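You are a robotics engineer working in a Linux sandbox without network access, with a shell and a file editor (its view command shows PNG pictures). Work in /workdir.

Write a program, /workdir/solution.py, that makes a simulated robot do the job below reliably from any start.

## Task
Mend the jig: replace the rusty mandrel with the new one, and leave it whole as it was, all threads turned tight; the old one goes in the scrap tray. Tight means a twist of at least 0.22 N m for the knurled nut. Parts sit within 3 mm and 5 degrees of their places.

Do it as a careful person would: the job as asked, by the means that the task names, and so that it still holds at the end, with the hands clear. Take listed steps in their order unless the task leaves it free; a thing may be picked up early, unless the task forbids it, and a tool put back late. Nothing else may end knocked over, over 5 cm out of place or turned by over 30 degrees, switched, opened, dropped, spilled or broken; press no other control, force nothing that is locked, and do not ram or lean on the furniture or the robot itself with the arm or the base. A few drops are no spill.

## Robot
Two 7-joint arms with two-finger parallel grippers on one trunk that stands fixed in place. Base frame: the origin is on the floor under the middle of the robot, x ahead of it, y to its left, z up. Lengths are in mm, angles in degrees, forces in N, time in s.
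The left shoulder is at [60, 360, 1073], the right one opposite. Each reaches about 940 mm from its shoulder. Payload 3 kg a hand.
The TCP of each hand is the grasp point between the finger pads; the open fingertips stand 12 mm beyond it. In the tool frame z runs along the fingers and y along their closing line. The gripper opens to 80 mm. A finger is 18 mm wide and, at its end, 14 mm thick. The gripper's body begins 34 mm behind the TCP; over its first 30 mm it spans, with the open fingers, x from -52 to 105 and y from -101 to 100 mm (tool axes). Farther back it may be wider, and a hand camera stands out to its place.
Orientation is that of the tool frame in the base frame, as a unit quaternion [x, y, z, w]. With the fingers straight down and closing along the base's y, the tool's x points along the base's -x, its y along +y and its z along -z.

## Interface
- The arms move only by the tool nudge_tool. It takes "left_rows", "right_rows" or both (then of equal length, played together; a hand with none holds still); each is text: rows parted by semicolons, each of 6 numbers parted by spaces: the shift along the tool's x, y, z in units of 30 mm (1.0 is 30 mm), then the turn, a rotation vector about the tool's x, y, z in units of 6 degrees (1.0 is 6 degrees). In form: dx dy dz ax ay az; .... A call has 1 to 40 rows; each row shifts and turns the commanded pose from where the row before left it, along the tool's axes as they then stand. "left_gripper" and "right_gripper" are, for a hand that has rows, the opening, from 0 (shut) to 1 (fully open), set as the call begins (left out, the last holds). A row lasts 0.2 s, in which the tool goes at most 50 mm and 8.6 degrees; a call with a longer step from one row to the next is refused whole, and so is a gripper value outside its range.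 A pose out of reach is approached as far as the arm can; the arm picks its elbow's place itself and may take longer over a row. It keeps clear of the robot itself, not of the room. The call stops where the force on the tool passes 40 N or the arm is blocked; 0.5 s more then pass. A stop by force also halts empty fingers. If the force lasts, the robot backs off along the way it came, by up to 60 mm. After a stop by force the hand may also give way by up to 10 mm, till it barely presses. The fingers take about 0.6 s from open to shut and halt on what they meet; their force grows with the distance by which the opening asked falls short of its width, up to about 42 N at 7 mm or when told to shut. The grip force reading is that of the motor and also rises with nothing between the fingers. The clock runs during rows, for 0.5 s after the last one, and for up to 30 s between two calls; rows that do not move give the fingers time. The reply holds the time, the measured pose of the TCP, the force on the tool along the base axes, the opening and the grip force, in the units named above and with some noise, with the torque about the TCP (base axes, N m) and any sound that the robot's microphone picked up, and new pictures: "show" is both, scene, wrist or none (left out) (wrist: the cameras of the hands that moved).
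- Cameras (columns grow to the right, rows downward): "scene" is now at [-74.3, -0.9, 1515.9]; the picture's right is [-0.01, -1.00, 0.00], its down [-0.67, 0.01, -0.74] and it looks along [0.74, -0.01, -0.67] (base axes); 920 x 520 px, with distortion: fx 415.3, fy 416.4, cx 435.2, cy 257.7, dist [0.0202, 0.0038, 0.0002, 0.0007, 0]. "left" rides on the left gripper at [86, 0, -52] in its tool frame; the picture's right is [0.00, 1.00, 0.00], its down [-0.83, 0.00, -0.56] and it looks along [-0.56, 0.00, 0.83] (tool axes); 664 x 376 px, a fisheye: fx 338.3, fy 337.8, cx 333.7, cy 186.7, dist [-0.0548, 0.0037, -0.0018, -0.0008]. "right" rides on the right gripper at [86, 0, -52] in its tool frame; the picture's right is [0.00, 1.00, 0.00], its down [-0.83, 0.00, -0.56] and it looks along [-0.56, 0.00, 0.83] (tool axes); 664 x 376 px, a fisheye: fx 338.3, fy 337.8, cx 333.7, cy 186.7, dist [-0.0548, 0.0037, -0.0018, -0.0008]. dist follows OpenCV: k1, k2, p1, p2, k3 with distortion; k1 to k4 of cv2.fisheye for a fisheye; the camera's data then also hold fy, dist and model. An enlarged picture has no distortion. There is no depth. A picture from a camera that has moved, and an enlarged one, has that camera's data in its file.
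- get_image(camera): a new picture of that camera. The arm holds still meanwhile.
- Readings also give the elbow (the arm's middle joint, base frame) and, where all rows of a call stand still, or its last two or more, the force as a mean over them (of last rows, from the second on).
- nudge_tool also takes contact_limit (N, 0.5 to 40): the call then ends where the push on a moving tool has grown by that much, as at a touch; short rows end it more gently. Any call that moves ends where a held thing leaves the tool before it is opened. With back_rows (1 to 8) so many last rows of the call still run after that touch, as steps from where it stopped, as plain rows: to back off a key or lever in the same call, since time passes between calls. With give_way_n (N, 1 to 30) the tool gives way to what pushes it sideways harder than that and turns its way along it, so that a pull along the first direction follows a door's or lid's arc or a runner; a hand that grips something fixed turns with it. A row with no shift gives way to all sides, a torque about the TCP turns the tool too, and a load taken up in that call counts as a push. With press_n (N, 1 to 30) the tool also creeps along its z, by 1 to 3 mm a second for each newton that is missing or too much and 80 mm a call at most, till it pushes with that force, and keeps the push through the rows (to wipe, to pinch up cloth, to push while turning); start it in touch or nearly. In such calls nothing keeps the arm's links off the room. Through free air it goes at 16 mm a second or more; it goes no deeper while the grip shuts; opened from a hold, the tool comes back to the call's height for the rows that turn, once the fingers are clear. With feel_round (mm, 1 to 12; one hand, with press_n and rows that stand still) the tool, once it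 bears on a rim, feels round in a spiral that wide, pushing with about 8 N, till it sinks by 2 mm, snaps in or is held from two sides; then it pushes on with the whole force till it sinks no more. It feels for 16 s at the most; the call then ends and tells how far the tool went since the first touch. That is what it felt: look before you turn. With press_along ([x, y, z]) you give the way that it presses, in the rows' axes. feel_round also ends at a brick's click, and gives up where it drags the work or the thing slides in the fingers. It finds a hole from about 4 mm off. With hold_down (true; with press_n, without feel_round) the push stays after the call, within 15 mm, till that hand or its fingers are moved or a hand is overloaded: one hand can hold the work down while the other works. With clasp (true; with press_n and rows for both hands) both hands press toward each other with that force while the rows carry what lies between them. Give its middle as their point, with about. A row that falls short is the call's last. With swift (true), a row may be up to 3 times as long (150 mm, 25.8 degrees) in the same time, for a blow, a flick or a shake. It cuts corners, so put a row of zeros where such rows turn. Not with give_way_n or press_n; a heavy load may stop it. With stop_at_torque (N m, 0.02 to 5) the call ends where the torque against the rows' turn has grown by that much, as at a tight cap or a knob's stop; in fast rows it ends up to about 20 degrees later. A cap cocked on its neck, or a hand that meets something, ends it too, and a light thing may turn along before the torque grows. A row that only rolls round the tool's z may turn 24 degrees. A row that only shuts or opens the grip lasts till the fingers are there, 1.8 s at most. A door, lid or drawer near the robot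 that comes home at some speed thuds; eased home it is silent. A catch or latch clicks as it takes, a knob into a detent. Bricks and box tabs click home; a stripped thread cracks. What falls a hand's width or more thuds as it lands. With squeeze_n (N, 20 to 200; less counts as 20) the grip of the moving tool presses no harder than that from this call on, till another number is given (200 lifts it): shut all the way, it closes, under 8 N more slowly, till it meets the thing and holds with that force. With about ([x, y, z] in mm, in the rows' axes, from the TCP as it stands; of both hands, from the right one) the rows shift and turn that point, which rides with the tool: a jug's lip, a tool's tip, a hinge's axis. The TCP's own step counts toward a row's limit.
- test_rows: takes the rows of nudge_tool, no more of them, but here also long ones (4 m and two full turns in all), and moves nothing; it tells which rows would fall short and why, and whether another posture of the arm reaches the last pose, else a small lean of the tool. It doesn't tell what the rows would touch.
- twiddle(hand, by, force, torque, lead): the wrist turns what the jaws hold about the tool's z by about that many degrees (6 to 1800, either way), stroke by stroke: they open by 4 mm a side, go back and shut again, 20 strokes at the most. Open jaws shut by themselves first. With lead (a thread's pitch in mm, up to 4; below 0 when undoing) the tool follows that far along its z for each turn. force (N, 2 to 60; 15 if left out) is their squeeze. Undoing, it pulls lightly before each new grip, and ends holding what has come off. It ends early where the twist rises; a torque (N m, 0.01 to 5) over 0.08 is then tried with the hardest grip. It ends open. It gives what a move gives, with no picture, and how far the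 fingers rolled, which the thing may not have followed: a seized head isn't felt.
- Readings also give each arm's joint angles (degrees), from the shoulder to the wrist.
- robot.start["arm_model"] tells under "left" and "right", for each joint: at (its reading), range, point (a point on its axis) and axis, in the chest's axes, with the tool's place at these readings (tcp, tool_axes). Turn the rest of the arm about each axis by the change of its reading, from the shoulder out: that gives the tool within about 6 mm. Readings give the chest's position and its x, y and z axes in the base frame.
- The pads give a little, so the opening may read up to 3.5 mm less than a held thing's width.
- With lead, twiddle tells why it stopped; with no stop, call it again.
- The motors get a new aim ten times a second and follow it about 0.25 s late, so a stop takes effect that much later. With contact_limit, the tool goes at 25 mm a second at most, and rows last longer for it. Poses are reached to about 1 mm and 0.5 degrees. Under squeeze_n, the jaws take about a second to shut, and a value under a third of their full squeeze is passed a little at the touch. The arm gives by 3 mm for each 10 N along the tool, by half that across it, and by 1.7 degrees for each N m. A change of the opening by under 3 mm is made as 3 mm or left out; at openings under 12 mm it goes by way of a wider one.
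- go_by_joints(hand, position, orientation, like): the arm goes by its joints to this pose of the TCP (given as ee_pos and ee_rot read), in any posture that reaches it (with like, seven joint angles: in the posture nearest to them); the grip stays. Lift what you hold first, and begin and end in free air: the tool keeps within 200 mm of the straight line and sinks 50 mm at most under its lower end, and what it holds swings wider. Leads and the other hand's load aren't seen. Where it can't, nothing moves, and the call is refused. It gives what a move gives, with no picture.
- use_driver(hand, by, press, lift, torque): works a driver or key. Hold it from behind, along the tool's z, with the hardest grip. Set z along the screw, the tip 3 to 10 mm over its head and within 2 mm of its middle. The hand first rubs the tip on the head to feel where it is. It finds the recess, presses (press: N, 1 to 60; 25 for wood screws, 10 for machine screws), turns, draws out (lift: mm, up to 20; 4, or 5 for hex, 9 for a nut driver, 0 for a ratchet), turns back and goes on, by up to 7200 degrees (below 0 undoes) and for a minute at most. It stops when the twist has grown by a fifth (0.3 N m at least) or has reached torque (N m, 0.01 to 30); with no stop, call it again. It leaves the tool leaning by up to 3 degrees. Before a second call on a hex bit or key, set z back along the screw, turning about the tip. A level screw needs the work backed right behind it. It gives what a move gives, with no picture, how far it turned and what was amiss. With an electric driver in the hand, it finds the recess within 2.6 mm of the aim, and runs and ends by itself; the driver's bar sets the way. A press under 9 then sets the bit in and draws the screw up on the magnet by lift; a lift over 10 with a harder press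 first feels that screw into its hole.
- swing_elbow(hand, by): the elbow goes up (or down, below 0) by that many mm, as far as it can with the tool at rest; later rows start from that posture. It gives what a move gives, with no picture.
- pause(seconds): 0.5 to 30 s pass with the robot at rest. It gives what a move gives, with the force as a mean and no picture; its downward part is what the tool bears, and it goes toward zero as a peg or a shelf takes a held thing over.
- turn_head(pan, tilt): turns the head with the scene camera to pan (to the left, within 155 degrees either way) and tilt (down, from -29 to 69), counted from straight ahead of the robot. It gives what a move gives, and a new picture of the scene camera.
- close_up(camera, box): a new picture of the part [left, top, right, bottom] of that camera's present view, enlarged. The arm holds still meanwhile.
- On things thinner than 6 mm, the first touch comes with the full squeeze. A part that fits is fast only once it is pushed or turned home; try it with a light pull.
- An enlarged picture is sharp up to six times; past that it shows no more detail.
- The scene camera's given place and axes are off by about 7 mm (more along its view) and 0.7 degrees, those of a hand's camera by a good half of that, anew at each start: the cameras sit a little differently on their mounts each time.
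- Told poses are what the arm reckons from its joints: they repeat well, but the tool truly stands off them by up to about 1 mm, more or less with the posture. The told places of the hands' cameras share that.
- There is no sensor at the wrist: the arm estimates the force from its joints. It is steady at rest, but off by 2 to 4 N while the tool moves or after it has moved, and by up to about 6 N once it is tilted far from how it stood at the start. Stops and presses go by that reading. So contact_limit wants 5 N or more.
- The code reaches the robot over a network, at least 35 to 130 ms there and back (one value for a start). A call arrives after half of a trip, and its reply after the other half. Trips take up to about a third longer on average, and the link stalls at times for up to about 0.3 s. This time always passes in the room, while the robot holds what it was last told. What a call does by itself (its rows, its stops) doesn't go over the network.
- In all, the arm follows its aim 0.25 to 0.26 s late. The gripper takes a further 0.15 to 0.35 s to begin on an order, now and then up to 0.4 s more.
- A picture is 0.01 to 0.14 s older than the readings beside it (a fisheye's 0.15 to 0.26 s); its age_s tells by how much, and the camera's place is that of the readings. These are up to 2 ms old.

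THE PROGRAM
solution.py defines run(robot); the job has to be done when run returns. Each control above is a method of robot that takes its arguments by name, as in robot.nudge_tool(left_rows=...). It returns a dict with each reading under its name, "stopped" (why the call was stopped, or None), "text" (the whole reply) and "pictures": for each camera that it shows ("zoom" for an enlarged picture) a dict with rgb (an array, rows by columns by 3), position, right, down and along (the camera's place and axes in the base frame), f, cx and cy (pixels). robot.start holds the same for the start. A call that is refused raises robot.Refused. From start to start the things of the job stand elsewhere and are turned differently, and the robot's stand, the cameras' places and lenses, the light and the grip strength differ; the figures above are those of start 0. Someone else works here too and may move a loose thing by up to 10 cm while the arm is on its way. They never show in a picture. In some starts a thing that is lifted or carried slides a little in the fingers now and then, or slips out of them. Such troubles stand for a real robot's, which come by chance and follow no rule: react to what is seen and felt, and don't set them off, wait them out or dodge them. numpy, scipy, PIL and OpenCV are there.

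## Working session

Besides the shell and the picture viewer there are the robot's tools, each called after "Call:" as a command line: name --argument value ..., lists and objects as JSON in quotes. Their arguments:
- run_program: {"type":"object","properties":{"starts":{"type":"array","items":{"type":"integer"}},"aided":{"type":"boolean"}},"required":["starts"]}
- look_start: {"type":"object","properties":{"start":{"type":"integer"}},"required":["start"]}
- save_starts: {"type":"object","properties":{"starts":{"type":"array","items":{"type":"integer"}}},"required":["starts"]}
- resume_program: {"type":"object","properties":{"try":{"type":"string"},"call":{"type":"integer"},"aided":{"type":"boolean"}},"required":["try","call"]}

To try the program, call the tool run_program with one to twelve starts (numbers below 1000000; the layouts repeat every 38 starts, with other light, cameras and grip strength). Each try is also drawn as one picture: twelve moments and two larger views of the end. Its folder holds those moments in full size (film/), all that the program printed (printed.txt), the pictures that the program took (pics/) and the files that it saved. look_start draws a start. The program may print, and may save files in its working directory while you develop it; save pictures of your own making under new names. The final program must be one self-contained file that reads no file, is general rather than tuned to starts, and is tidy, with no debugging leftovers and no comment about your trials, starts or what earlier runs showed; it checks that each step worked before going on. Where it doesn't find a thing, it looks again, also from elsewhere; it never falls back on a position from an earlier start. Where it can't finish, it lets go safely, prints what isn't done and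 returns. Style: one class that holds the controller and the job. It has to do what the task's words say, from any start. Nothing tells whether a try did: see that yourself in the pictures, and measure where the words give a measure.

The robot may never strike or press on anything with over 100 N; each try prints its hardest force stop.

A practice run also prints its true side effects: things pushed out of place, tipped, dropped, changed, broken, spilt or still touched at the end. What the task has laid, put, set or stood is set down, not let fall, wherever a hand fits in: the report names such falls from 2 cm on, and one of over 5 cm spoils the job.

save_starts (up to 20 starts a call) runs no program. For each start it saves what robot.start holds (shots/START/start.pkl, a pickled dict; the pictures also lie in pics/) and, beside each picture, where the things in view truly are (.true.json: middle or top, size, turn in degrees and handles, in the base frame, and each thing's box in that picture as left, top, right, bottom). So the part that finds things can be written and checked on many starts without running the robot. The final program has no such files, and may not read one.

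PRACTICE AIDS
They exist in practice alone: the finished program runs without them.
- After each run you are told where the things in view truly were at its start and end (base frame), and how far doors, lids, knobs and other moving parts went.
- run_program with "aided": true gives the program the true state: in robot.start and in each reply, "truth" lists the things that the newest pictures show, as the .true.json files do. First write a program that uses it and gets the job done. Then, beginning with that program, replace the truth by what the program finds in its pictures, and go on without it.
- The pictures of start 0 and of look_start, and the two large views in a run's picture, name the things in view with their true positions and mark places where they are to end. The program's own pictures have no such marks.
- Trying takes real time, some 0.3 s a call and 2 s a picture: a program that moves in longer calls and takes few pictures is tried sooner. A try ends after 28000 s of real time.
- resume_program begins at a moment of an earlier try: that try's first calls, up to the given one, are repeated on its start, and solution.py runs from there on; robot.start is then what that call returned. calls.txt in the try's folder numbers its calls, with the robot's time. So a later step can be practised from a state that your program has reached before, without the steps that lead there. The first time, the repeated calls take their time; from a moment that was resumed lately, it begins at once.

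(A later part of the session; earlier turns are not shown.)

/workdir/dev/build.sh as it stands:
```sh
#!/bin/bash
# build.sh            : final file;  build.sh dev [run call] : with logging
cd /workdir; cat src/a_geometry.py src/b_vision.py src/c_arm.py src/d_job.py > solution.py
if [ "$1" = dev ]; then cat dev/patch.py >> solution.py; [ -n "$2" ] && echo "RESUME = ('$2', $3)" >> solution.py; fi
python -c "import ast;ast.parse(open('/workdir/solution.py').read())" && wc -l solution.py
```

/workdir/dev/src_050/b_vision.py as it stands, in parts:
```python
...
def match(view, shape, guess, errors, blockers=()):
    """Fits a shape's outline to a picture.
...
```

Call:
run_program --starts '[192,195,198,201,204,207,210,213,216,219,222,225]' --aided false

```text
start 192: the program ran to its end; ended at 600 s after 310 calls; force stops 1, the hardest at 40 N; side effects: none; picture: runs/056_start192/film.png
truly, at the start (base frame, mm): new mandrel middle [655.0, -162.0, 798.0], turned -95.0 degrees; paper rest middle [735.0, -30.0, 782.0], turned -90.0 degrees; knurled nut middle [735.0, -30.0, 764.0], turned -90.0 degrees; rusty mandrel middle [735.0, -30.0, 810.0], turned -90.0 degrees; scrap tray top [767.0, 250.0, 724.0], turned -88.0 degrees; mandrel holder middle [685.0, -165.0, 735.0], turned -95.0 degrees; scrap tray middle [767.0, 250.0, 735.0], turned -88.0 degrees
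truly, at the end (base frame, mm): new mandrel middle [735.0, -31.0, 810.0], turned -89.0 degrees; paper rest middle [735.0, -30.0, 782.0], turned -90.0 degrees; knurled nut middle [735.0, -30.0, 764.0], turned -65.0 degrees; rusty mandrel middle [771.0, 250.0, 730.0], turned 92.0 degrees; scrap tray top [767.0, 250.0, 724.0], turned -88.0 degrees; scrap tray middle [767.0, 250.0, 735.0], turned -88.0 degrees; catch tray middle [745.0, 535.0, 731.0], turned -90.0 degrees; top plate middle [630.0, 580.0, 732.0], turned -90.0 degrees; mandrel holder middle [685.0, -165.0, 735.0], turned -95.0 degrees; hand wheel middle [737.0, 660.0, 747.0], turned 112.0 degrees; thumb nut middle [605.0, 687.0, 728.0], turned -90.0 degrees; thumb nut middle [663.0, 687.0, 728.0], turned -90.0 degrees; steel roller middle [800.0, 652.0, 743.0], turned 5.0 degrees; roller rest middle [795.0, 660.0, 732.0], turned -90.0 degrees
The jig is mended, and the rusty mandrel lies in the scrap tray.

start 195: the program ran to its end; ended at 686 s after 364 calls; force stops 4, the hardest at 40 N; side effects: none; picture: runs/056_start195/film.png
truly, at the start (base frame, mm): new mandrel middle [787.0, -203.0, 798.0], turned -114.0 degrees; paper rest middle [735.0, -30.0, 782.0], turned -90.0 degrees; knurled nut middle [735.0, -30.0, 764.0], turned -90.0 degrees; rusty mandrel middle [735.0, -30.0, 810.0], turned -90.0 degrees; scrap tray top [749.0, 205.0, 724.0], turned -115.0 degrees; mandrel holder middle [814.0, -215.0, 735.0], turned -114.0 degrees; scrap tray middle [749.0, 205.0, 735.0], turned -115.0 degrees
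truly, at the end (base frame, mm): new mandrel middle [735.0, -30.0, 810.0], turned -97.0 degrees; paper rest middle [735.0, -30.0, 782.0], turned -91.0 degrees; knurled nut middle [735.0, -30.0, 764.0], turned -41.0 degrees; rusty mandrel middle [750.0, 206.0, 730.0], turned -116.0 degrees; scrap tray top [749.0, 206.0, 724.0], turned -115.0 degrees; catch tray middle [745.0, 535.0, 731.0], turned -90.0 degrees; top plate middle [630.0, 580.0, 732.0], turned -90.0 degrees; scrap tray middle [749.0, 206.0, 735.0], turned -115.0 degrees; mandrel holder middle [814.0, -215.0, 735.0], turned -114.0 degrees; hand wheel middle [737.0, 660.0, 747.0], turned 112.0 degrees; thumb nut middle [605.0, 687.0, 728.0], turned -90.0 degrees; thumb nut middle [663.0, 687.0, 728.0], turned -90.0 degrees; steel roller middle [800.0, 652.0, 743.0], turned 5.0 degrees; roller rest middle [795.0, 660.0, 732.0], turned -90.0 degrees
The jig is mended, and the rusty mandrel lies in the scrap tray.

start 198: the program ran to its end; ended at 573 s after 286 calls; force stops 1, the hardest at 40 N; side effects: none; picture: runs/056_start198/film.png
truly, at the start (base frame, mm): new mandrel middle [682.0, -189.0, 798.0], turned -114.0 degrees; paper rest middle [785.0, -30.0, 782.0], turned -90.0 degrees; knurled nut middle [785.0, -30.0, 764.0], turned -90.0 degrees; rusty mandrel middle [785.0, -30.0, 810.0], turned -90.0 degrees; scrap tray top [789.0, 258.0, 724.0], turned -124.0 degrees; scrap tray middle [789.0, 258.0, 735.0], turned -124.0 degrees; mandrel holder middle [710.0, -201.0, 735.0], turned -114.0 degrees
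truly, at the end (base frame, mm): new mandrel middle [785.0, -31.0, 810.0], turned -102.0 degrees; paper rest middle [785.0, -31.0, 782.0], turned -90.0 degrees; knurled nut middle [785.0, -30.0, 764.0], turned 120.0 degrees; rusty mandrel middle [791.0, 258.0, 730.0], turned -123.0 degrees; scrap tray top [789.0, 258.0, 724.0], turned -124.0 degrees; mandrel holder middle [710.0, -201.0, 735.0], turned -114.0 degrees; scrap tray middle [789.0, 258.0, 735.0], turned -124.0 degrees; top plate middle [680.0, 580.0, 732.0], turned -90.0 degrees; catch tray middle [795.0, 535.0, 731.0], turned -90.0 degrees; thumb nut middle [655.0, 687.0, 728.0], turned -90.0 degrees; hand wheel middle [787.0, 660.0, 747.0], turned 112.0 degrees; thumb nut middle [713.0, 687.0, 728.0], turned -90.0 degrees
The jig is mended, and the rusty mandrel lies in the scrap tray.

start 201: the program ran to its end; ended at 631 s after 314 calls; force stops 0; side effects: none; picture: runs/056_start201/film.png
truly, at the start (base frame, mm): new mandrel middle [702.0, -235.0, 798.0], turned -102.0 degrees; paper rest middle [735.0, -30.0, 782.0], turned -90.0 degrees; knurled nut middle [735.0, -30.0, 764.0], turned -90.0 degrees; rusty mandrel middle [735.0, -30.0, 810.0], turned -90.0 degrees; scrap tray top [696.0, 241.0, 724.0], turned -76.0 degrees; mandrel holder middle [731.0, -242.0, 735.0], turned -102.0 degrees; scrap tray middle [696.0, 241.0, 735.0], turned -76.0 degrees
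truly, at the end (base frame, mm): new mandrel middle [735.0, -31.0, 810.0], turned -87.0 degrees; paper rest middle [735.0, -30.0, 782.0], turned -90.0 degrees; knurled nut middle [735.0, -30.0, 764.0], turned -47.0 degrees; rusty mandrel middle [698.0, 241.0, 730.0], turned 104.0 degrees; scrap tray top [696.0, 241.0, 724.0], turned -76.0 degrees; scrap tray middle [696.0, 241.0, 735.0], turned -76.0 degrees; mandrel holder middle [731.0, -242.0, 735.0], turned -102.0 degrees; catch tray middle [745.0, 535.0, 731.0], turned -90.0 degrees; top plate middle [630.0, 580.0, 732.0], turned -90.0 degrees; hand wheel middle [737.0, 660.0, 747.0], turned 112.0 degrees; thumb nut middle [605.0, 687.0, 728.0], turned -90.0 degrees; thumb nut middle [663.0, 687.0, 728.0], turned -90.0 degrees; steel roller middle [800.0, 652.0, 743.0], turned 5.0 degrees; roller rest middle [795.0, 660.0, 732.0], turned -90.0 degrees
66 s: the paper rest slipped out of the fingers
539 s: the paper rest slipped out of the fingers
The jig is mended, and the rusty mandrel lies in the scrap tray.

start 204: the program ran to its end; ended at 700 s after 393 calls; force stops 1, the hardest at 40 N; side effects: none; picture: runs/056_start204/film.png
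truly, at the start (base frame, mm): new mandrel middle [807.0, -206.0, 798.0], turned -108.0 degrees; paper rest middle [735.0, -30.0, 782.0], turned -90.0 degrees; knurled nut middle [735.0, -30.0, 764.0], turned -90.0 degrees; rusty mandrel middle [735.0, -30.0, 810.0], turned -90.0 degrees; scrap tray top [669.0, 205.0, 724.0], turned -105.0 degrees; scrap tray middle [669.0, 205.0, 735.0], turned -105.0 degrees; mandrel holder middle [835.0, -215.0, 735.0], turned -108.0 degrees
truly, at the end (base frame, mm): new mandrel middle [735.0, -30.0, 810.0], turned -93.0 degrees; paper rest middle [735.0, -30.0, 782.0], turned -90.0 degrees; knurled nut middle [735.0, -30.0, 764.0], turned -48.0 degrees; rusty mandrel middle [668.0, 206.0, 730.0], turned -105.0 degrees; scrap tray top [669.0, 205.0, 724.0], turned -105.0 degrees; scrap tray middle [669.0, 205.0, 735.0], turned -105.0 degrees; catch tray middle [745.0, 535.0, 731.0], turned -90.0 degrees; top plate middle [630.0, 580.0, 732.0], turned -90.0 degrees; mandrel holder middle [835.0, -215.0, 735.0], turned -108.0 degrees; hand wheel middle [737.0, 660.0, 747.0], turned 112.0 degrees; thumb nut middle [605.0, 687.0, 728.0], turned -90.0 degrees; thumb nut middle [663.0, 687.0, 728.0], turned -90.0 degrees; steel roller middle [800.0, 652.0, 743.0], turned 5.0 degrees; roller rest middle [795.0, 660.0, 732.0], turned -90.0 degrees
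The jig is mended, and the rusty mandrel lies in the scrap tray.

start 207: the program ran to its end; ended at 594 s after 297 calls; force stops 0; side effects: none; picture: runs/056_start207/film.png
truly, at the start (base frame, mm): new mandrel middle [809.0, -287.0, 798.0], turned -98.0 degrees; paper rest middle [785.0, -30.0, 782.0], turned -90.0 degrees; knurled nut middle [785.0, -30.0, 764.0], turned -90.0 degrees; rusty mandrel middle [785.0, -30.0, 810.0], turned -90.0 degrees; scrap tray top [738.0, 261.0, 724.0], turned -58.0 degrees; scrap tray middle [738.0, 261.0, 735.0], turned -58.0 degrees
truly, at the end (base frame, mm): new mandrel middle [785.0, -30.0, 810.0], turned -79.0 degrees; paper rest middle [785.0, -30.0, 782.0], turned -90.0 degrees; knurled nut middle [785.0, -30.0, 764.0], turned -25.0 degrees; rusty mandrel middle [740.0, 263.0, 730.0], turned 125.0 degrees; scrap tray top [738.0, 261.0, 724.0], turned -58.0 degrees; scrap tray middle [738.0, 261.0, 735.0], turned -58.0 degrees; top plate middle [680.0, 580.0, 732.0], turned -90.0 degrees; mandrel holder middle [839.0, -290.0, 735.0], turned -98.0 degrees; catch tray middle [795.0, 535.0, 731.0], turned -90.0 degrees; thumb nut middle [655.0, 687.0, 728.0], turned -90.0 degrees; hand wheel middle [787.0, 660.0, 747.0], turned 112.0 degrees; thumb nut middle [713.0, 687.0, 728.0], turned -90.0 degrees
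210 s: the rusty mandrel slipped out of the fingers
The jig is mended, and the rusty mandrel lies in the scrap tray.

start 210: the program ran to its end; ended at 549 s after 287 calls; force stops 3, the hardest at 47 N; side effects: none; picture: runs/056_start210/film.png
truly, at the start (base frame, mm): new mandrel middle [744.0, -338.0, 798.0], turned -118.0 degrees; paper rest middle [785.0, -80.0, 782.0], turned -90.0 degrees; knurled nut middle [785.0, -80.0, 764.0], turned -90.0 degrees; rusty mandrel middle [785.0, -80.0, 810.0], turned -90.0 degrees; scrap tray top [796.0, 91.0, 724.0], turned -116.0 degrees; mandrel holder middle [770.0, -352.0, 735.0], turned -118.0 degrees
truly, at the end (base frame, mm): new mandrel middle [785.0, -80.0, 810.0], turned -98.0 degrees; paper rest middle [785.0, -80.0, 782.0], turned -90.0 degrees; knurled nut middle [785.0, -80.0, 764.0], turned 64.0 degrees; rusty mandrel middle [798.0, 93.0, 730.0], turned -117.0 degrees; scrap tray top [798.0, 93.0, 724.0], turned -116.0 degrees; mandrel holder middle [770.0, -353.0, 735.0], turned -118.0 degrees; top plate middle [680.0, 530.0, 732.0], turned -90.0 degrees; catch tray middle [795.0, 485.0, 731.0], turned -90.0 degrees; thumb nut middle [655.0, 637.0, 728.0], turned -90.0 degrees; hand wheel middle [787.0, 610.0, 747.0], turned 112.0 degrees; thumb nut middle [713.0, 637.0, 728.0], turned -90.0 degrees; steel roller middle [850.0, 602.0, 743.0], turned 5.0 degrees; thumb nut middle [655.0, 695.0, 728.0], turned -90.0 degrees; thumb nut middle [713.0, 695.0, 728.0], turned -90.0 degrees; roller rest middle [845.0, 610.0, 732.0], turned -90.0 degrees; scrap tray middle [798.0, 93.0, 735.0], turned -116.0 degrees
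The jig is mended, and the rusty mandrel lies in the scrap tray.

start 213: the program ran to its end; ended at 588 s after 290 calls; force stops 0; side effects: none; picture: runs/056_start213/film.png
truly, at the start (base frame, mm): new mandrel middle [613.0, -274.0, 798.0], turned -57.0 degrees; paper rest middle [735.0, -80.0, 782.0], turned -90.0 degrees; knurled nut middle [735.0, -80.0, 764.0], turned -90.0 degrees; rusty mandrel middle [735.0, -80.0, 810.0], turned -90.0 degrees; scrap tray top [705.0, 73.0, 724.0], turned -93.0 degrees; mandrel holder middle [639.0, -258.0, 735.0], turned -57.0 degrees; scrap tray middle [705.0, 73.0, 735.0], turned -93.0 degrees
truly, at the end (base frame, mm): new mandrel middle [735.0, -80.0, 810.0], turned -47.0 degrees; paper rest middle [735.0, -80.0, 782.0], turned -90.0 degrees; knurled nut middle [735.0, -80.0, 764.0], turned 73.0 degrees; rusty mandrel middle [707.0, 74.0, 730.0], turned 86.0 degrees; scrap tray top [705.0, 75.0, 724.0], turned -94.0 degrees; mandrel holder middle [639.0, -258.0, 735.0], turned -57.0 degrees; top plate middle [630.0, 530.0, 732.0], turned -90.0 degrees; catch tray middle [745.0, 485.0, 731.0], turned -90.0 degrees; hand wheel middle [737.0, 610.0, 747.0], turned 112.0 degrees; thumb nut middle [605.0, 637.0, 728.0], turned -90.0 degrees; thumb nut middle [663.0, 637.0, 728.0], turned -90.0 degrees; steel roller middle [800.0, 602.0, 743.0], turned 5.0 degrees; roller rest middle [795.0, 610.0, 732.0], turned -90.0 degrees; thumb nut middle [605.0, 695.0, 728.0], turned -90.0 degrees; brass roller middle [857.0, 610.0, 745.0], turned 0.0 degrees; thumb nut middle [663.0, 695.0, 728.0], turned -90.0 degrees
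443 s: something is in the way of the grip on the paper rest
500 s: the paper rest slipped out of the fingers
The jig is mended, and the rusty mandrel lies in the scrap tray.

start 216: the program ran to its end; ended at 652 s after 328 calls; force stops 0; side effects: none; picture: runs/056_start216/film.png
truly, at the start (base frame, mm): new mandrel middle [607.0, -260.0, 798.0], turned -100.0 degrees; paper rest middle [735.0, -30.0, 782.0], turned -90.0 degrees; knurled nut middle [735.0, -30.0, 764.0], turned -90.0 degrees; rusty mandrel middle [735.0, -30.0, 810.0], turned -90.0 degrees; scrap tray top [761.0, 260.0, 724.0], turned -104.0 degrees; mandrel holder middle [637.0, -266.0, 735.0], turned -100.0 degrees; scrap tray middle [761.0, 260.0, 735.0], turned -104.0 degrees; catch tray middle [745.0, 535.0, 731.0], turned -90.0 degrees; top plate middle [630.0, 580.0, 732.0], turned -90.0 degrees
truly, at the end (base frame, mm): new mandrel middle [735.0, -30.0, 810.0], turned -88.0 degrees; paper rest middle [735.0, -30.0, 782.0], turned -89.0 degrees; knurled nut middle [735.0, -30.0, 764.0], turned 46.0 degrees; rusty mandrel middle [762.0, 263.0, 730.0], turned 75.0 degrees; scrap tray top [762.0, 262.0, 724.0], turned -104.0 degrees; mandrel holder middle [637.0, -266.0, 735.0], turned -100.0 degrees; scrap tray middle [762.0, 262.0, 735.0], turned -104.0 degrees; catch tray middle [745.0, 535.0, 731.0], turned -90.0 degrees; top plate middle [630.0, 580.0, 732.0], turned -90.0 degrees; hand wheel middle [737.0, 660.0, 747.0], turned 112.0 degrees; thumb nut middle [605.0, 687.0, 728.0], turned -90.0 degrees; thumb nut middle [663.0, 687.0, 728.0], turned -90.0 degrees; steel roller middle [800.0, 652.0, 743.0], turned 5.0 degrees; roller rest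 middle [795.0, 660.0, 732.0], turned -90.0 degrees
182 s: the knurled nut slipped out of the fingers
344 s: the knurled nut needs another grip
546 s: the paper rest slipped out of the fingers
The jig is mended, and the rusty mandrel lies in the scrap tray.

start 219: the program ran to its end; ended at 691 s after 348 calls; force stops 2, the hardest at 40 N; side effects: none; picture: runs/056_start219/film.png
truly, at the start (base frame, mm): new mandrel middle [789.0, -314.0, 798.0], turned -107.0 degrees; paper rest middle [785.0, -80.0, 782.0], turned -90.0 degrees; knurled nut middle [785.0, -80.0, 764.0], turned -90.0 degrees; rusty mandrel middle [785.0, -80.0, 810.0], turned -90.0 degrees; scrap tray top [756.0, 193.0, 724.0], turned -80.0 degrees; scrap tray middle [756.0, 193.0, 735.0], turned -80.0 degrees
truly, at the end (base frame, mm): new mandrel middle [785.0, -80.0, 810.0], turned -100.0 degrees; paper rest middle [785.0, -80.0, 782.0], turned -90.0 degrees; knurled nut middle [785.0, -80.0, 764.0], turned 151.0 degrees; rusty mandrel middle [758.0, 193.0, 730.0], turned 98.0 degrees; scrap tray top [756.0, 193.0, 724.0], turned -80.0 degrees; top plate middle [680.0, 530.0, 732.0], turned -90.0 degrees; mandrel holder middle [817.0, -323.0, 735.0], turned -107.0 degrees; catch tray middle [795.0, 485.0, 731.0], turned -90.0 degrees; scrap tray middle [756.0, 193.0, 735.0], turned -80.0 degrees; thumb nut middle [655.0, 637.0, 728.0], turned -90.0 degrees; hand wheel middle [787.0, 610.0, 747.0], turned 112.0 degrees; thumb nut middle [713.0, 637.0, 728.0], turned -90.0 degrees; steel roller middle [850.0, 602.0, 743.0], turned 5.0 degrees; thumb nut middle [655.0, 695.0, 728.0], turned -90.0 degrees; thumb nut middle [713.0, 695.0, 728.0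], turned -90.0 degrees; roller rest middle [845.0, 610.0, 732.0], turned -90.0 degrees
512 s: the paper rest slipped out of the fingers
570 s: the paper rest slipped out of the fingers
647 s: the right hand did not get to its goal (it fell short)
The jig is mended, and the rusty mandrel lies in the scrap tray.

start 222: the program ran to its end; ended at 528 s after 278 calls; force stops 1, the hardest at 40 N; side effects: none; picture: runs/056_start222/film.png
truly, at the start (base frame, mm): new mandrel middle [784.0, -245.0, 798.0], turned -83.0 degrees; paper rest middle [735.0, -80.0, 782.0], turned -90.0 degrees; knurled nut middle [735.0, -80.0, 764.0], turned -90.0 degrees; rusty mandrel middle [735.0, -80.0, 810.0], turned -90.0 degrees; scrap tray top [763.0, 158.0, 724.0], turned -78.0 degrees; mandrel holder middle [813.0, -241.0, 735.0], turned -83.0 degrees; scrap tray middle [763.0, 158.0, 735.0], turned -78.0 degrees
truly, at the end (base frame, mm): new mandrel middle [735.0, -80.0, 810.0], turned -57.0 degrees; paper rest middle [735.0, -80.0, 782.0], turned -90.0 degrees; knurled nut middle [735.0, -80.0, 764.0], turned -89.0 degrees; rusty mandrel middle [762.0, 158.0, 730.0], turned -81.0 degrees; scrap tray top [763.0, 158.0, 724.0], turned -78.0 degrees; top plate middle [630.0, 530.0, 732.0], turned -90.0 degrees; catch tray middle [745.0, 485.0, 731.0], turned -90.0 degrees; mandrel holder middle [813.0, -241.0, 735.0], turned -83.0 degrees; hand wheel middle [737.0, 610.0, 747.0], turned 112.0 degrees; thumb nut middle [605.0, 637.0, 728.0], turned -90.0 degrees; thumb nut middle [663.0, 637.0, 728.0], turned -90.0 degrees; scrap tray middle [763.0, 158.0, 735.0], turned -78.0 degrees; steel roller middle [800.0, 602.0, 743.0],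 turned 5.0 degrees; roller rest middle [795.0, 610.0, 732.0], turned -90.0 degrees; thumb nut middle [605.0, 695.0, 728.0], turned -90.0 degrees; thumb nut middle [663.0, 695.0, 728.0], turned -90.0 degrees
The jig is mended, and the rusty mandrel lies in the scrap tray.

start 225: the program ran to its end; ended at 522 s after 270 calls; force stops 0; side effects: none; picture: runs/056_start225/film.png
truly, at the start (base frame, mm): new mandrel middle [693.0, -296.0, 798.0], turned -124.0 degrees; paper rest middle [785.0, -80.0, 782.0], turned -90.0 degrees; knurled nut middle [785.0, -80.0, 764.0], turned -90.0 degrees; rusty mandrel middle [785.0, -80.0, 810.0], turned -90.0 degrees; scrap tray top [747.0, 154.0, 724.0], turned -74.0 degrees; mandrel holder middle [718.0, -313.0, 735.0], turned -124.0 degrees; scrap tray middle [747.0, 154.0, 735.0], turned -74.0 degrees
truly, at the end (base frame, mm): new mandrel middle [785.0, -80.0, 810.0], turned -116.0 degrees; paper rest middle [785.0, -81.0, 782.0], turned -90.0 degrees; knurled nut middle [785.0, -80.0, 764.0], turned 24.0 degrees; rusty mandrel middle [749.0, 154.0, 730.0], turned 106.0 degrees; scrap tray top [747.0, 154.0, 724.0], turned -74.0 degrees; mandrel holder middle [718.0, -313.0, 735.0], turned -124.0 degrees; top plate middle [680.0, 530.0, 732.0], turned -90.0 degrees; catch tray middle [795.0, 485.0, 731.0], turned -90.0 degrees; thumb nut middle [655.0, 637.0, 728.0], turned -90.0 degrees; scrap tray middle [747.0, 154.0, 735.0], turned -74.0 degrees; hand wheel middle [787.0, 610.0, 747.0], turned 112.0 degrees; thumb nut middle [713.0, 637.0, 728.0], turned -90.0 degrees; steel roller middle [850.0, 602.0, 743.0], turned 5.0 degrees; thumb nut middle [655.0, 695.0, 728.0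], turned -90.0 degrees; thumb nut middle [713.0, 695.0, 728.0], turned -90.0 degrees; roller rest middle [845.0, 610.0, 732.0], turned -90.0 degrees
The jig is mended, and the rusty mandrel lies in the scrap tray.
```

```bash
cd /workdir && cat > dev/drags.py <<'E'
import re,glob,sys
for d in sorted(glob.glob(f'runs/{sys.argv[1]}_start*')):
    c=[l.split() for l in open(d+'/calls.txt') if re.match(r'\s*\d+ ',l)]
    k=[x[3] for x in c]; out=[]
    for i in range(len(k)-4):
        if k[i]=='pause' and k[i+1]=='nudge_tool' and k[i-1]=='nudge_tool' and float(c[i][1])-float(c[i-1][1])<1.6:
            j=i+1
            while k[j]=='nudge_tool': j+=1
            out.append((int(c[i][0]),c[i][1],int(c[j-1][0]),j-i-3,k[j]))
    print(d,out)
E
python dev/drags.py 056; for s in 195 204; do echo $s; awk '{printf "%s", ($4=="close_up" ? "[" $1 "@" int($2) "]" : $4=="nudge_tool" ? "n" : substr($4,1,1))}' runs/056_start$s/calls.txt; echo; done
```

```text
runs/056_start192 [(198, '398.7', 214, 14, 'pause'), (236, '467.9', 249, 11, 'go_by_joints')]
runs/056_start195 [(256, '492.8', 273, 15, 'pause'), (294, '565.1', 307, 11, 'test_rows')]
runs/056_start198 [(218, '444.3', 229, 9, 'test_rows')]
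runs/056_start201 [(216, '452.2', 230, 12, 'go_by_joints')]
runs/056_start204 [(200, '396.8', 221, 19, 'pause'), (242, '463.4', 262, 18, 'pause'), (283, '527.3', 302, 17, 'pause'), (324, '590.5', 336, 10, 'test_rows')]
runs/056_start207 [(221, '465.5', 234, 11, 'test_rows')]
runs/056_start210 [(222, '439.5', 232, 8, 'test_rows')]
runs/056_start213 [(200, '402.7', 213, 11, 'test_rows')]
runs/056_start216 [(256, '498.2', 269, 11, 'go_by_joints')]
runs/056_start219 [(219, '428.2', 230, 9, 'test_rows')]
runs/056_start222 [(209, '413.3', 221, 10, 'test_rows')]
runs/056_start225 [(202, '406.2', 212, 8, 'test_rows')]
195
tntnt[6@6]tnnp[11@20]p[13@22]tntnnp[20@48]p[22@50]ntnp[27@56]nnnntnp[35@73]tnnnnp[42@86]tnnnggtnp[52@102]ntnp[57@108]nnnnnnnnnnnnnnnnnnnnp[79@169]nnnnnnnnnnnnnnnnp[97@195]nnnnnnnnnnnnnnnnp[115@221]nnnnnnnnnnnnnnnnp[133@250]nnnntntnp[143@277]ntnp[148@284]nnnntnsp[157@300]tnnnnp[164@311]tnp[168@320]ntnsp[174@329]nnnntnp[182@341]nnp[186@347]nnp[190@354]nnp[194@359]tnp[198@366]tnnp[203@376]nnp[207@384]nnnnp[213@393]tnp[217@398]ntnp[222@404]nnnnnnnnnnnnp[236@458]nnnnnnnnnnnnnnnnnnnpnnnnnnnnnnnnnnnnnp[275@532]nnnnnnnnnnnnnnnnnnpnnnnnnnnnnnnntnp[311@591]ntnp[316@597]nnnntnp[324@610]tnnnnp[331@623]tntnp[337@634]ntnp[342@640]nnnntnp[350@654]nnp[354@661]nnnnp[360@679]tnt[364@686]
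204
tntnt[6@6]tnnp[11@18]p[13@20]tntnnp[20@46]p[22@48]ntnp[27@54]nnnntnp[35@70]tnnnnp[42@83]tnnggtnp[51@97]ntnp[56@103]nnnnnnnnnnnnnnnnnnnnp[78@167]nnnntntnp[88@193]ntnp[93@201]nnnntnp[101@216]tnnnnp[108@227]tnsp[113@237]ntnsp[119@245]nnnntnp[127@258]nnp[131@262]nnp[135@268]nnp[139@272]tnnp[144@280]tnp[148@290]nnp[152@297]nnnnp[158@306]tnp[162@310]ntnp[167@315]nnnnnnnnnnnnp[181@367]nnnnnnnnnnnnnnnnnnpnnnnnnnnnnnnnnnnnnnnnp[223@430]nnnnnnnnnnnnnnnnnnpnnnnnnnnnnnnnnnnnnnnp[264@496]nnnnnnnnnnnnnnnnnnpnnnnnnnnnnnnnnnnnnnp[304@558]nnnnnnnnnnnnnnnnnnnpnnnnnnnnnnnntnp[340@615]ntnp[345@620]nnnntnp[353@632]tnnnnp[360@644]tntnp[366@654]ntnp[371@659]nnnntnp[379@672]nnp[383@680]nnnnp[389@693]tnt[393@700]
```

```bash
cd /workdir && cp runs/055_start177/solution.py solution.py && tail -5 solution.py | cut -c1-80
```

```text
        f = free - r[f"{hand}_contact_force"]; push, drag = f @ seat[:3, 0], -f 
        y = truth()["yaw"]; out.append(f"{drag * 0.0177:.2f}/{y:.0f}")
        press += np.clip((29 - push) / 4, -3, 3)
        if abs((y - t["yaw"] + 180) % 360 - 180) > 25: break
    print("loosening twist N m / true nut angle:", *out)
```

Call:
resume_program --try "056_start204" --call 336 --aided true

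```text
start 204: the program ran to its end; ended at 654 s after 47 calls; force stops 12, the hardest at 49 N; side effects: none; picture: runs/057_start204/film.png
truly, at the start (base frame, mm): new mandrel middle [807.0, -206.0, 798.0], turned -108.0 degrees; paper rest middle [735.0, -30.0, 782.0], turned -90.0 degrees; knurled nut middle [735.0, -30.0, 764.0], turned -90.0 degrees; rusty mandrel middle [735.0, -30.0, 810.0], turned -90.0 degrees; scrap tray top [669.0, 205.0, 724.0], turned -105.0 degrees; scrap tray middle [669.0, 205.0, 735.0], turned -105.0 degrees; mandrel holder middle [835.0, -215.0, 735.0], turned -108.0 degrees
truly, at the end (base frame, mm): new mandrel middle [735.0, -30.0, 810.0], turned -93.0 degrees; paper rest middle [689.0, -226.0, 726.0], turned -89.0 degrees; knurled nut middle [735.0, -30.0, 764.0], turned 53.0 degrees; rusty mandrel middle [576.0, 45.0, 726.0], turned 179.0 degrees; scrap tray top [669.0, 205.0, 724.0], turned -105.0 degrees; mandrel holder middle [835.0, -215.0, 735.0], turned -108.0 degrees; scrap tray middle [669.0, 205.0, 735.0], turned -105.0 degrees; leaflet middle [1083.0, 6.0, 853.0], turned -78.0 degrees
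left [733.3 -32.3 763.2] [735.0, -30.0, 764.0] -48.0 0.0
loosening twist N m / true nut angle: 0.04/-48 0.06/-48 0.13/-48 0.17/-47 0.20/-47 0.26/-47 0.29/-47 0.32/-46 0.34/-46 0.37/-45 0.41/-45 0.03/-44 0.03/-44 -0.04/-44 0.03/-43 0.08/-43 -0.03/-42 0.08/-42 0.09/-42 0.05/-39 0.04/-38 -0.09/53
```

Call:
resume_program --try "056_start195" --call 307 --aided true

```text
start 195: the program ran to its end; ended at 601 s after 19 calls; force stops 4, the hardest at 40 N; side effects: rol nut is still touched; picture: runs/058_start195/film.png
truly, at the start (base frame, mm): new mandrel middle [787.0, -203.0, 798.0], turned -114.0 degrees; paper rest middle [735.0, -30.0, 782.0], turned -90.0 degrees; knurled nut middle [735.0, -30.0, 764.0], turned -90.0 degrees; rusty mandrel middle [735.0, -30.0, 810.0], turned -90.0 degrees; scrap tray top [749.0, 205.0, 724.0], turned -115.0 degrees; mandrel holder middle [814.0, -215.0, 735.0], turned -114.0 degrees; scrap tray middle [749.0, 205.0, 735.0], turned -115.0 degrees
truly, at the end (base frame, mm): new mandrel middle [735.0, -30.0, 810.0], turned -97.0 degrees; paper rest middle [674.0, -227.0, 726.0], turned -89.0 degrees; knurled nut middle [735.0, -30.0, 764.0], turned -3.0 degrees; rusty mandrel middle [578.0, 47.0, 726.0], turned 180.0 degrees; scrap tray top [749.0, 205.0, 724.0], turned -115.0 degrees; mandrel holder middle [814.0, -215.0, 735.0], turned -114.0 degrees; scrap tray middle [749.0, 205.0, 735.0], turned -115.0 degrees; leaflet middle [1017.0, -86.0, 853.0], turned -95.0 degrees
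left [733.2 -31.9 763.5] [735.0, -30.0, 764.0] -41.0 0.0
loosening twist N m / true nut angle: 0.08/-40 0.10/-40 0.17/-40 0.20/-40 0.24/-39 0.30/-39 0.33/-38 -0.01/-3
```

Call:
resume_program --try "056_start225" --call 212 --aided true

```text
start 225: the program ran to its end; ended at 462 s after 47 calls; force stops 11, the hardest at 44 N; side effects: rol nut is still touched; picture: runs/059_start225/film.png
truly, at the start (base frame, mm): new mandrel middle [693.0, -296.0, 798.0], turned -124.0 degrees; paper rest middle [785.0, -80.0, 782.0], turned -90.0 degrees; knurled nut middle [785.0, -80.0, 764.0], turned -90.0 degrees; rusty mandrel middle [785.0, -80.0, 810.0], turned -90.0 degrees; scrap tray top [747.0, 154.0, 724.0], turned -74.0 degrees; mandrel holder middle [718.0, -313.0, 735.0], turned -124.0 degrees; scrap tray middle [747.0, 154.0, 735.0], turned -74.0 degrees
truly, at the end (base frame, mm): new mandrel middle [785.0, -80.0, 810.0], turned -116.0 degrees; paper rest middle [693.0, -468.0, 726.0], turned -60.0 degrees; knurled nut middle [785.0, -80.0, 764.0], turned 28.0 degrees; rusty mandrel middle [629.0, 14.0, 726.0], turned 179.0 degrees; scrap tray top [747.0, 154.0, 724.0], turned -74.0 degrees; mandrel holder middle [718.0, -313.0, 735.0], turned -124.0 degrees; leaflet middle [1010.0, -109.0, 853.0], turned -90.0 degrees; scrap tray middle [747.0, 154.0, 735.0], turned -74.0 degrees
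left [784.5 -82.5 765.1] [785.0, -80.0, 764.0] 24.0 0.0
loosening twist N m / true nut angle: 0.09/24 0.12/24 0.15/24 0.17/25 0.20/25 0.24/25 0.27/25 0.33/25 0.36/26 0.39/26 0.41/26 -0.09/26 0.04/26 0.05/27 -0.12/27 -0.02/27 0.03/27 0.00/27 0.07/28 0.06/28 0.07/28 0.06/28
```

```bash
cd /workdir && dev/build.sh && cmp solution.py dev/final_052.py && echo same && grep -nE "open\(|pickle|imwrite|truth|RESUME|TODO|debug" solution.py; grep -n "print(" solution.py
```

```text
1774 solution.py
same
1718:            print(f"{self.state['time_s']:.0f} s: {trouble}")
1768:            print("Not done, and what depends on it: " + "; ".join(given_up) + ".")
1770:            print("The jig is mended, and the rusty mandrel lies in the scrap tray.")
```

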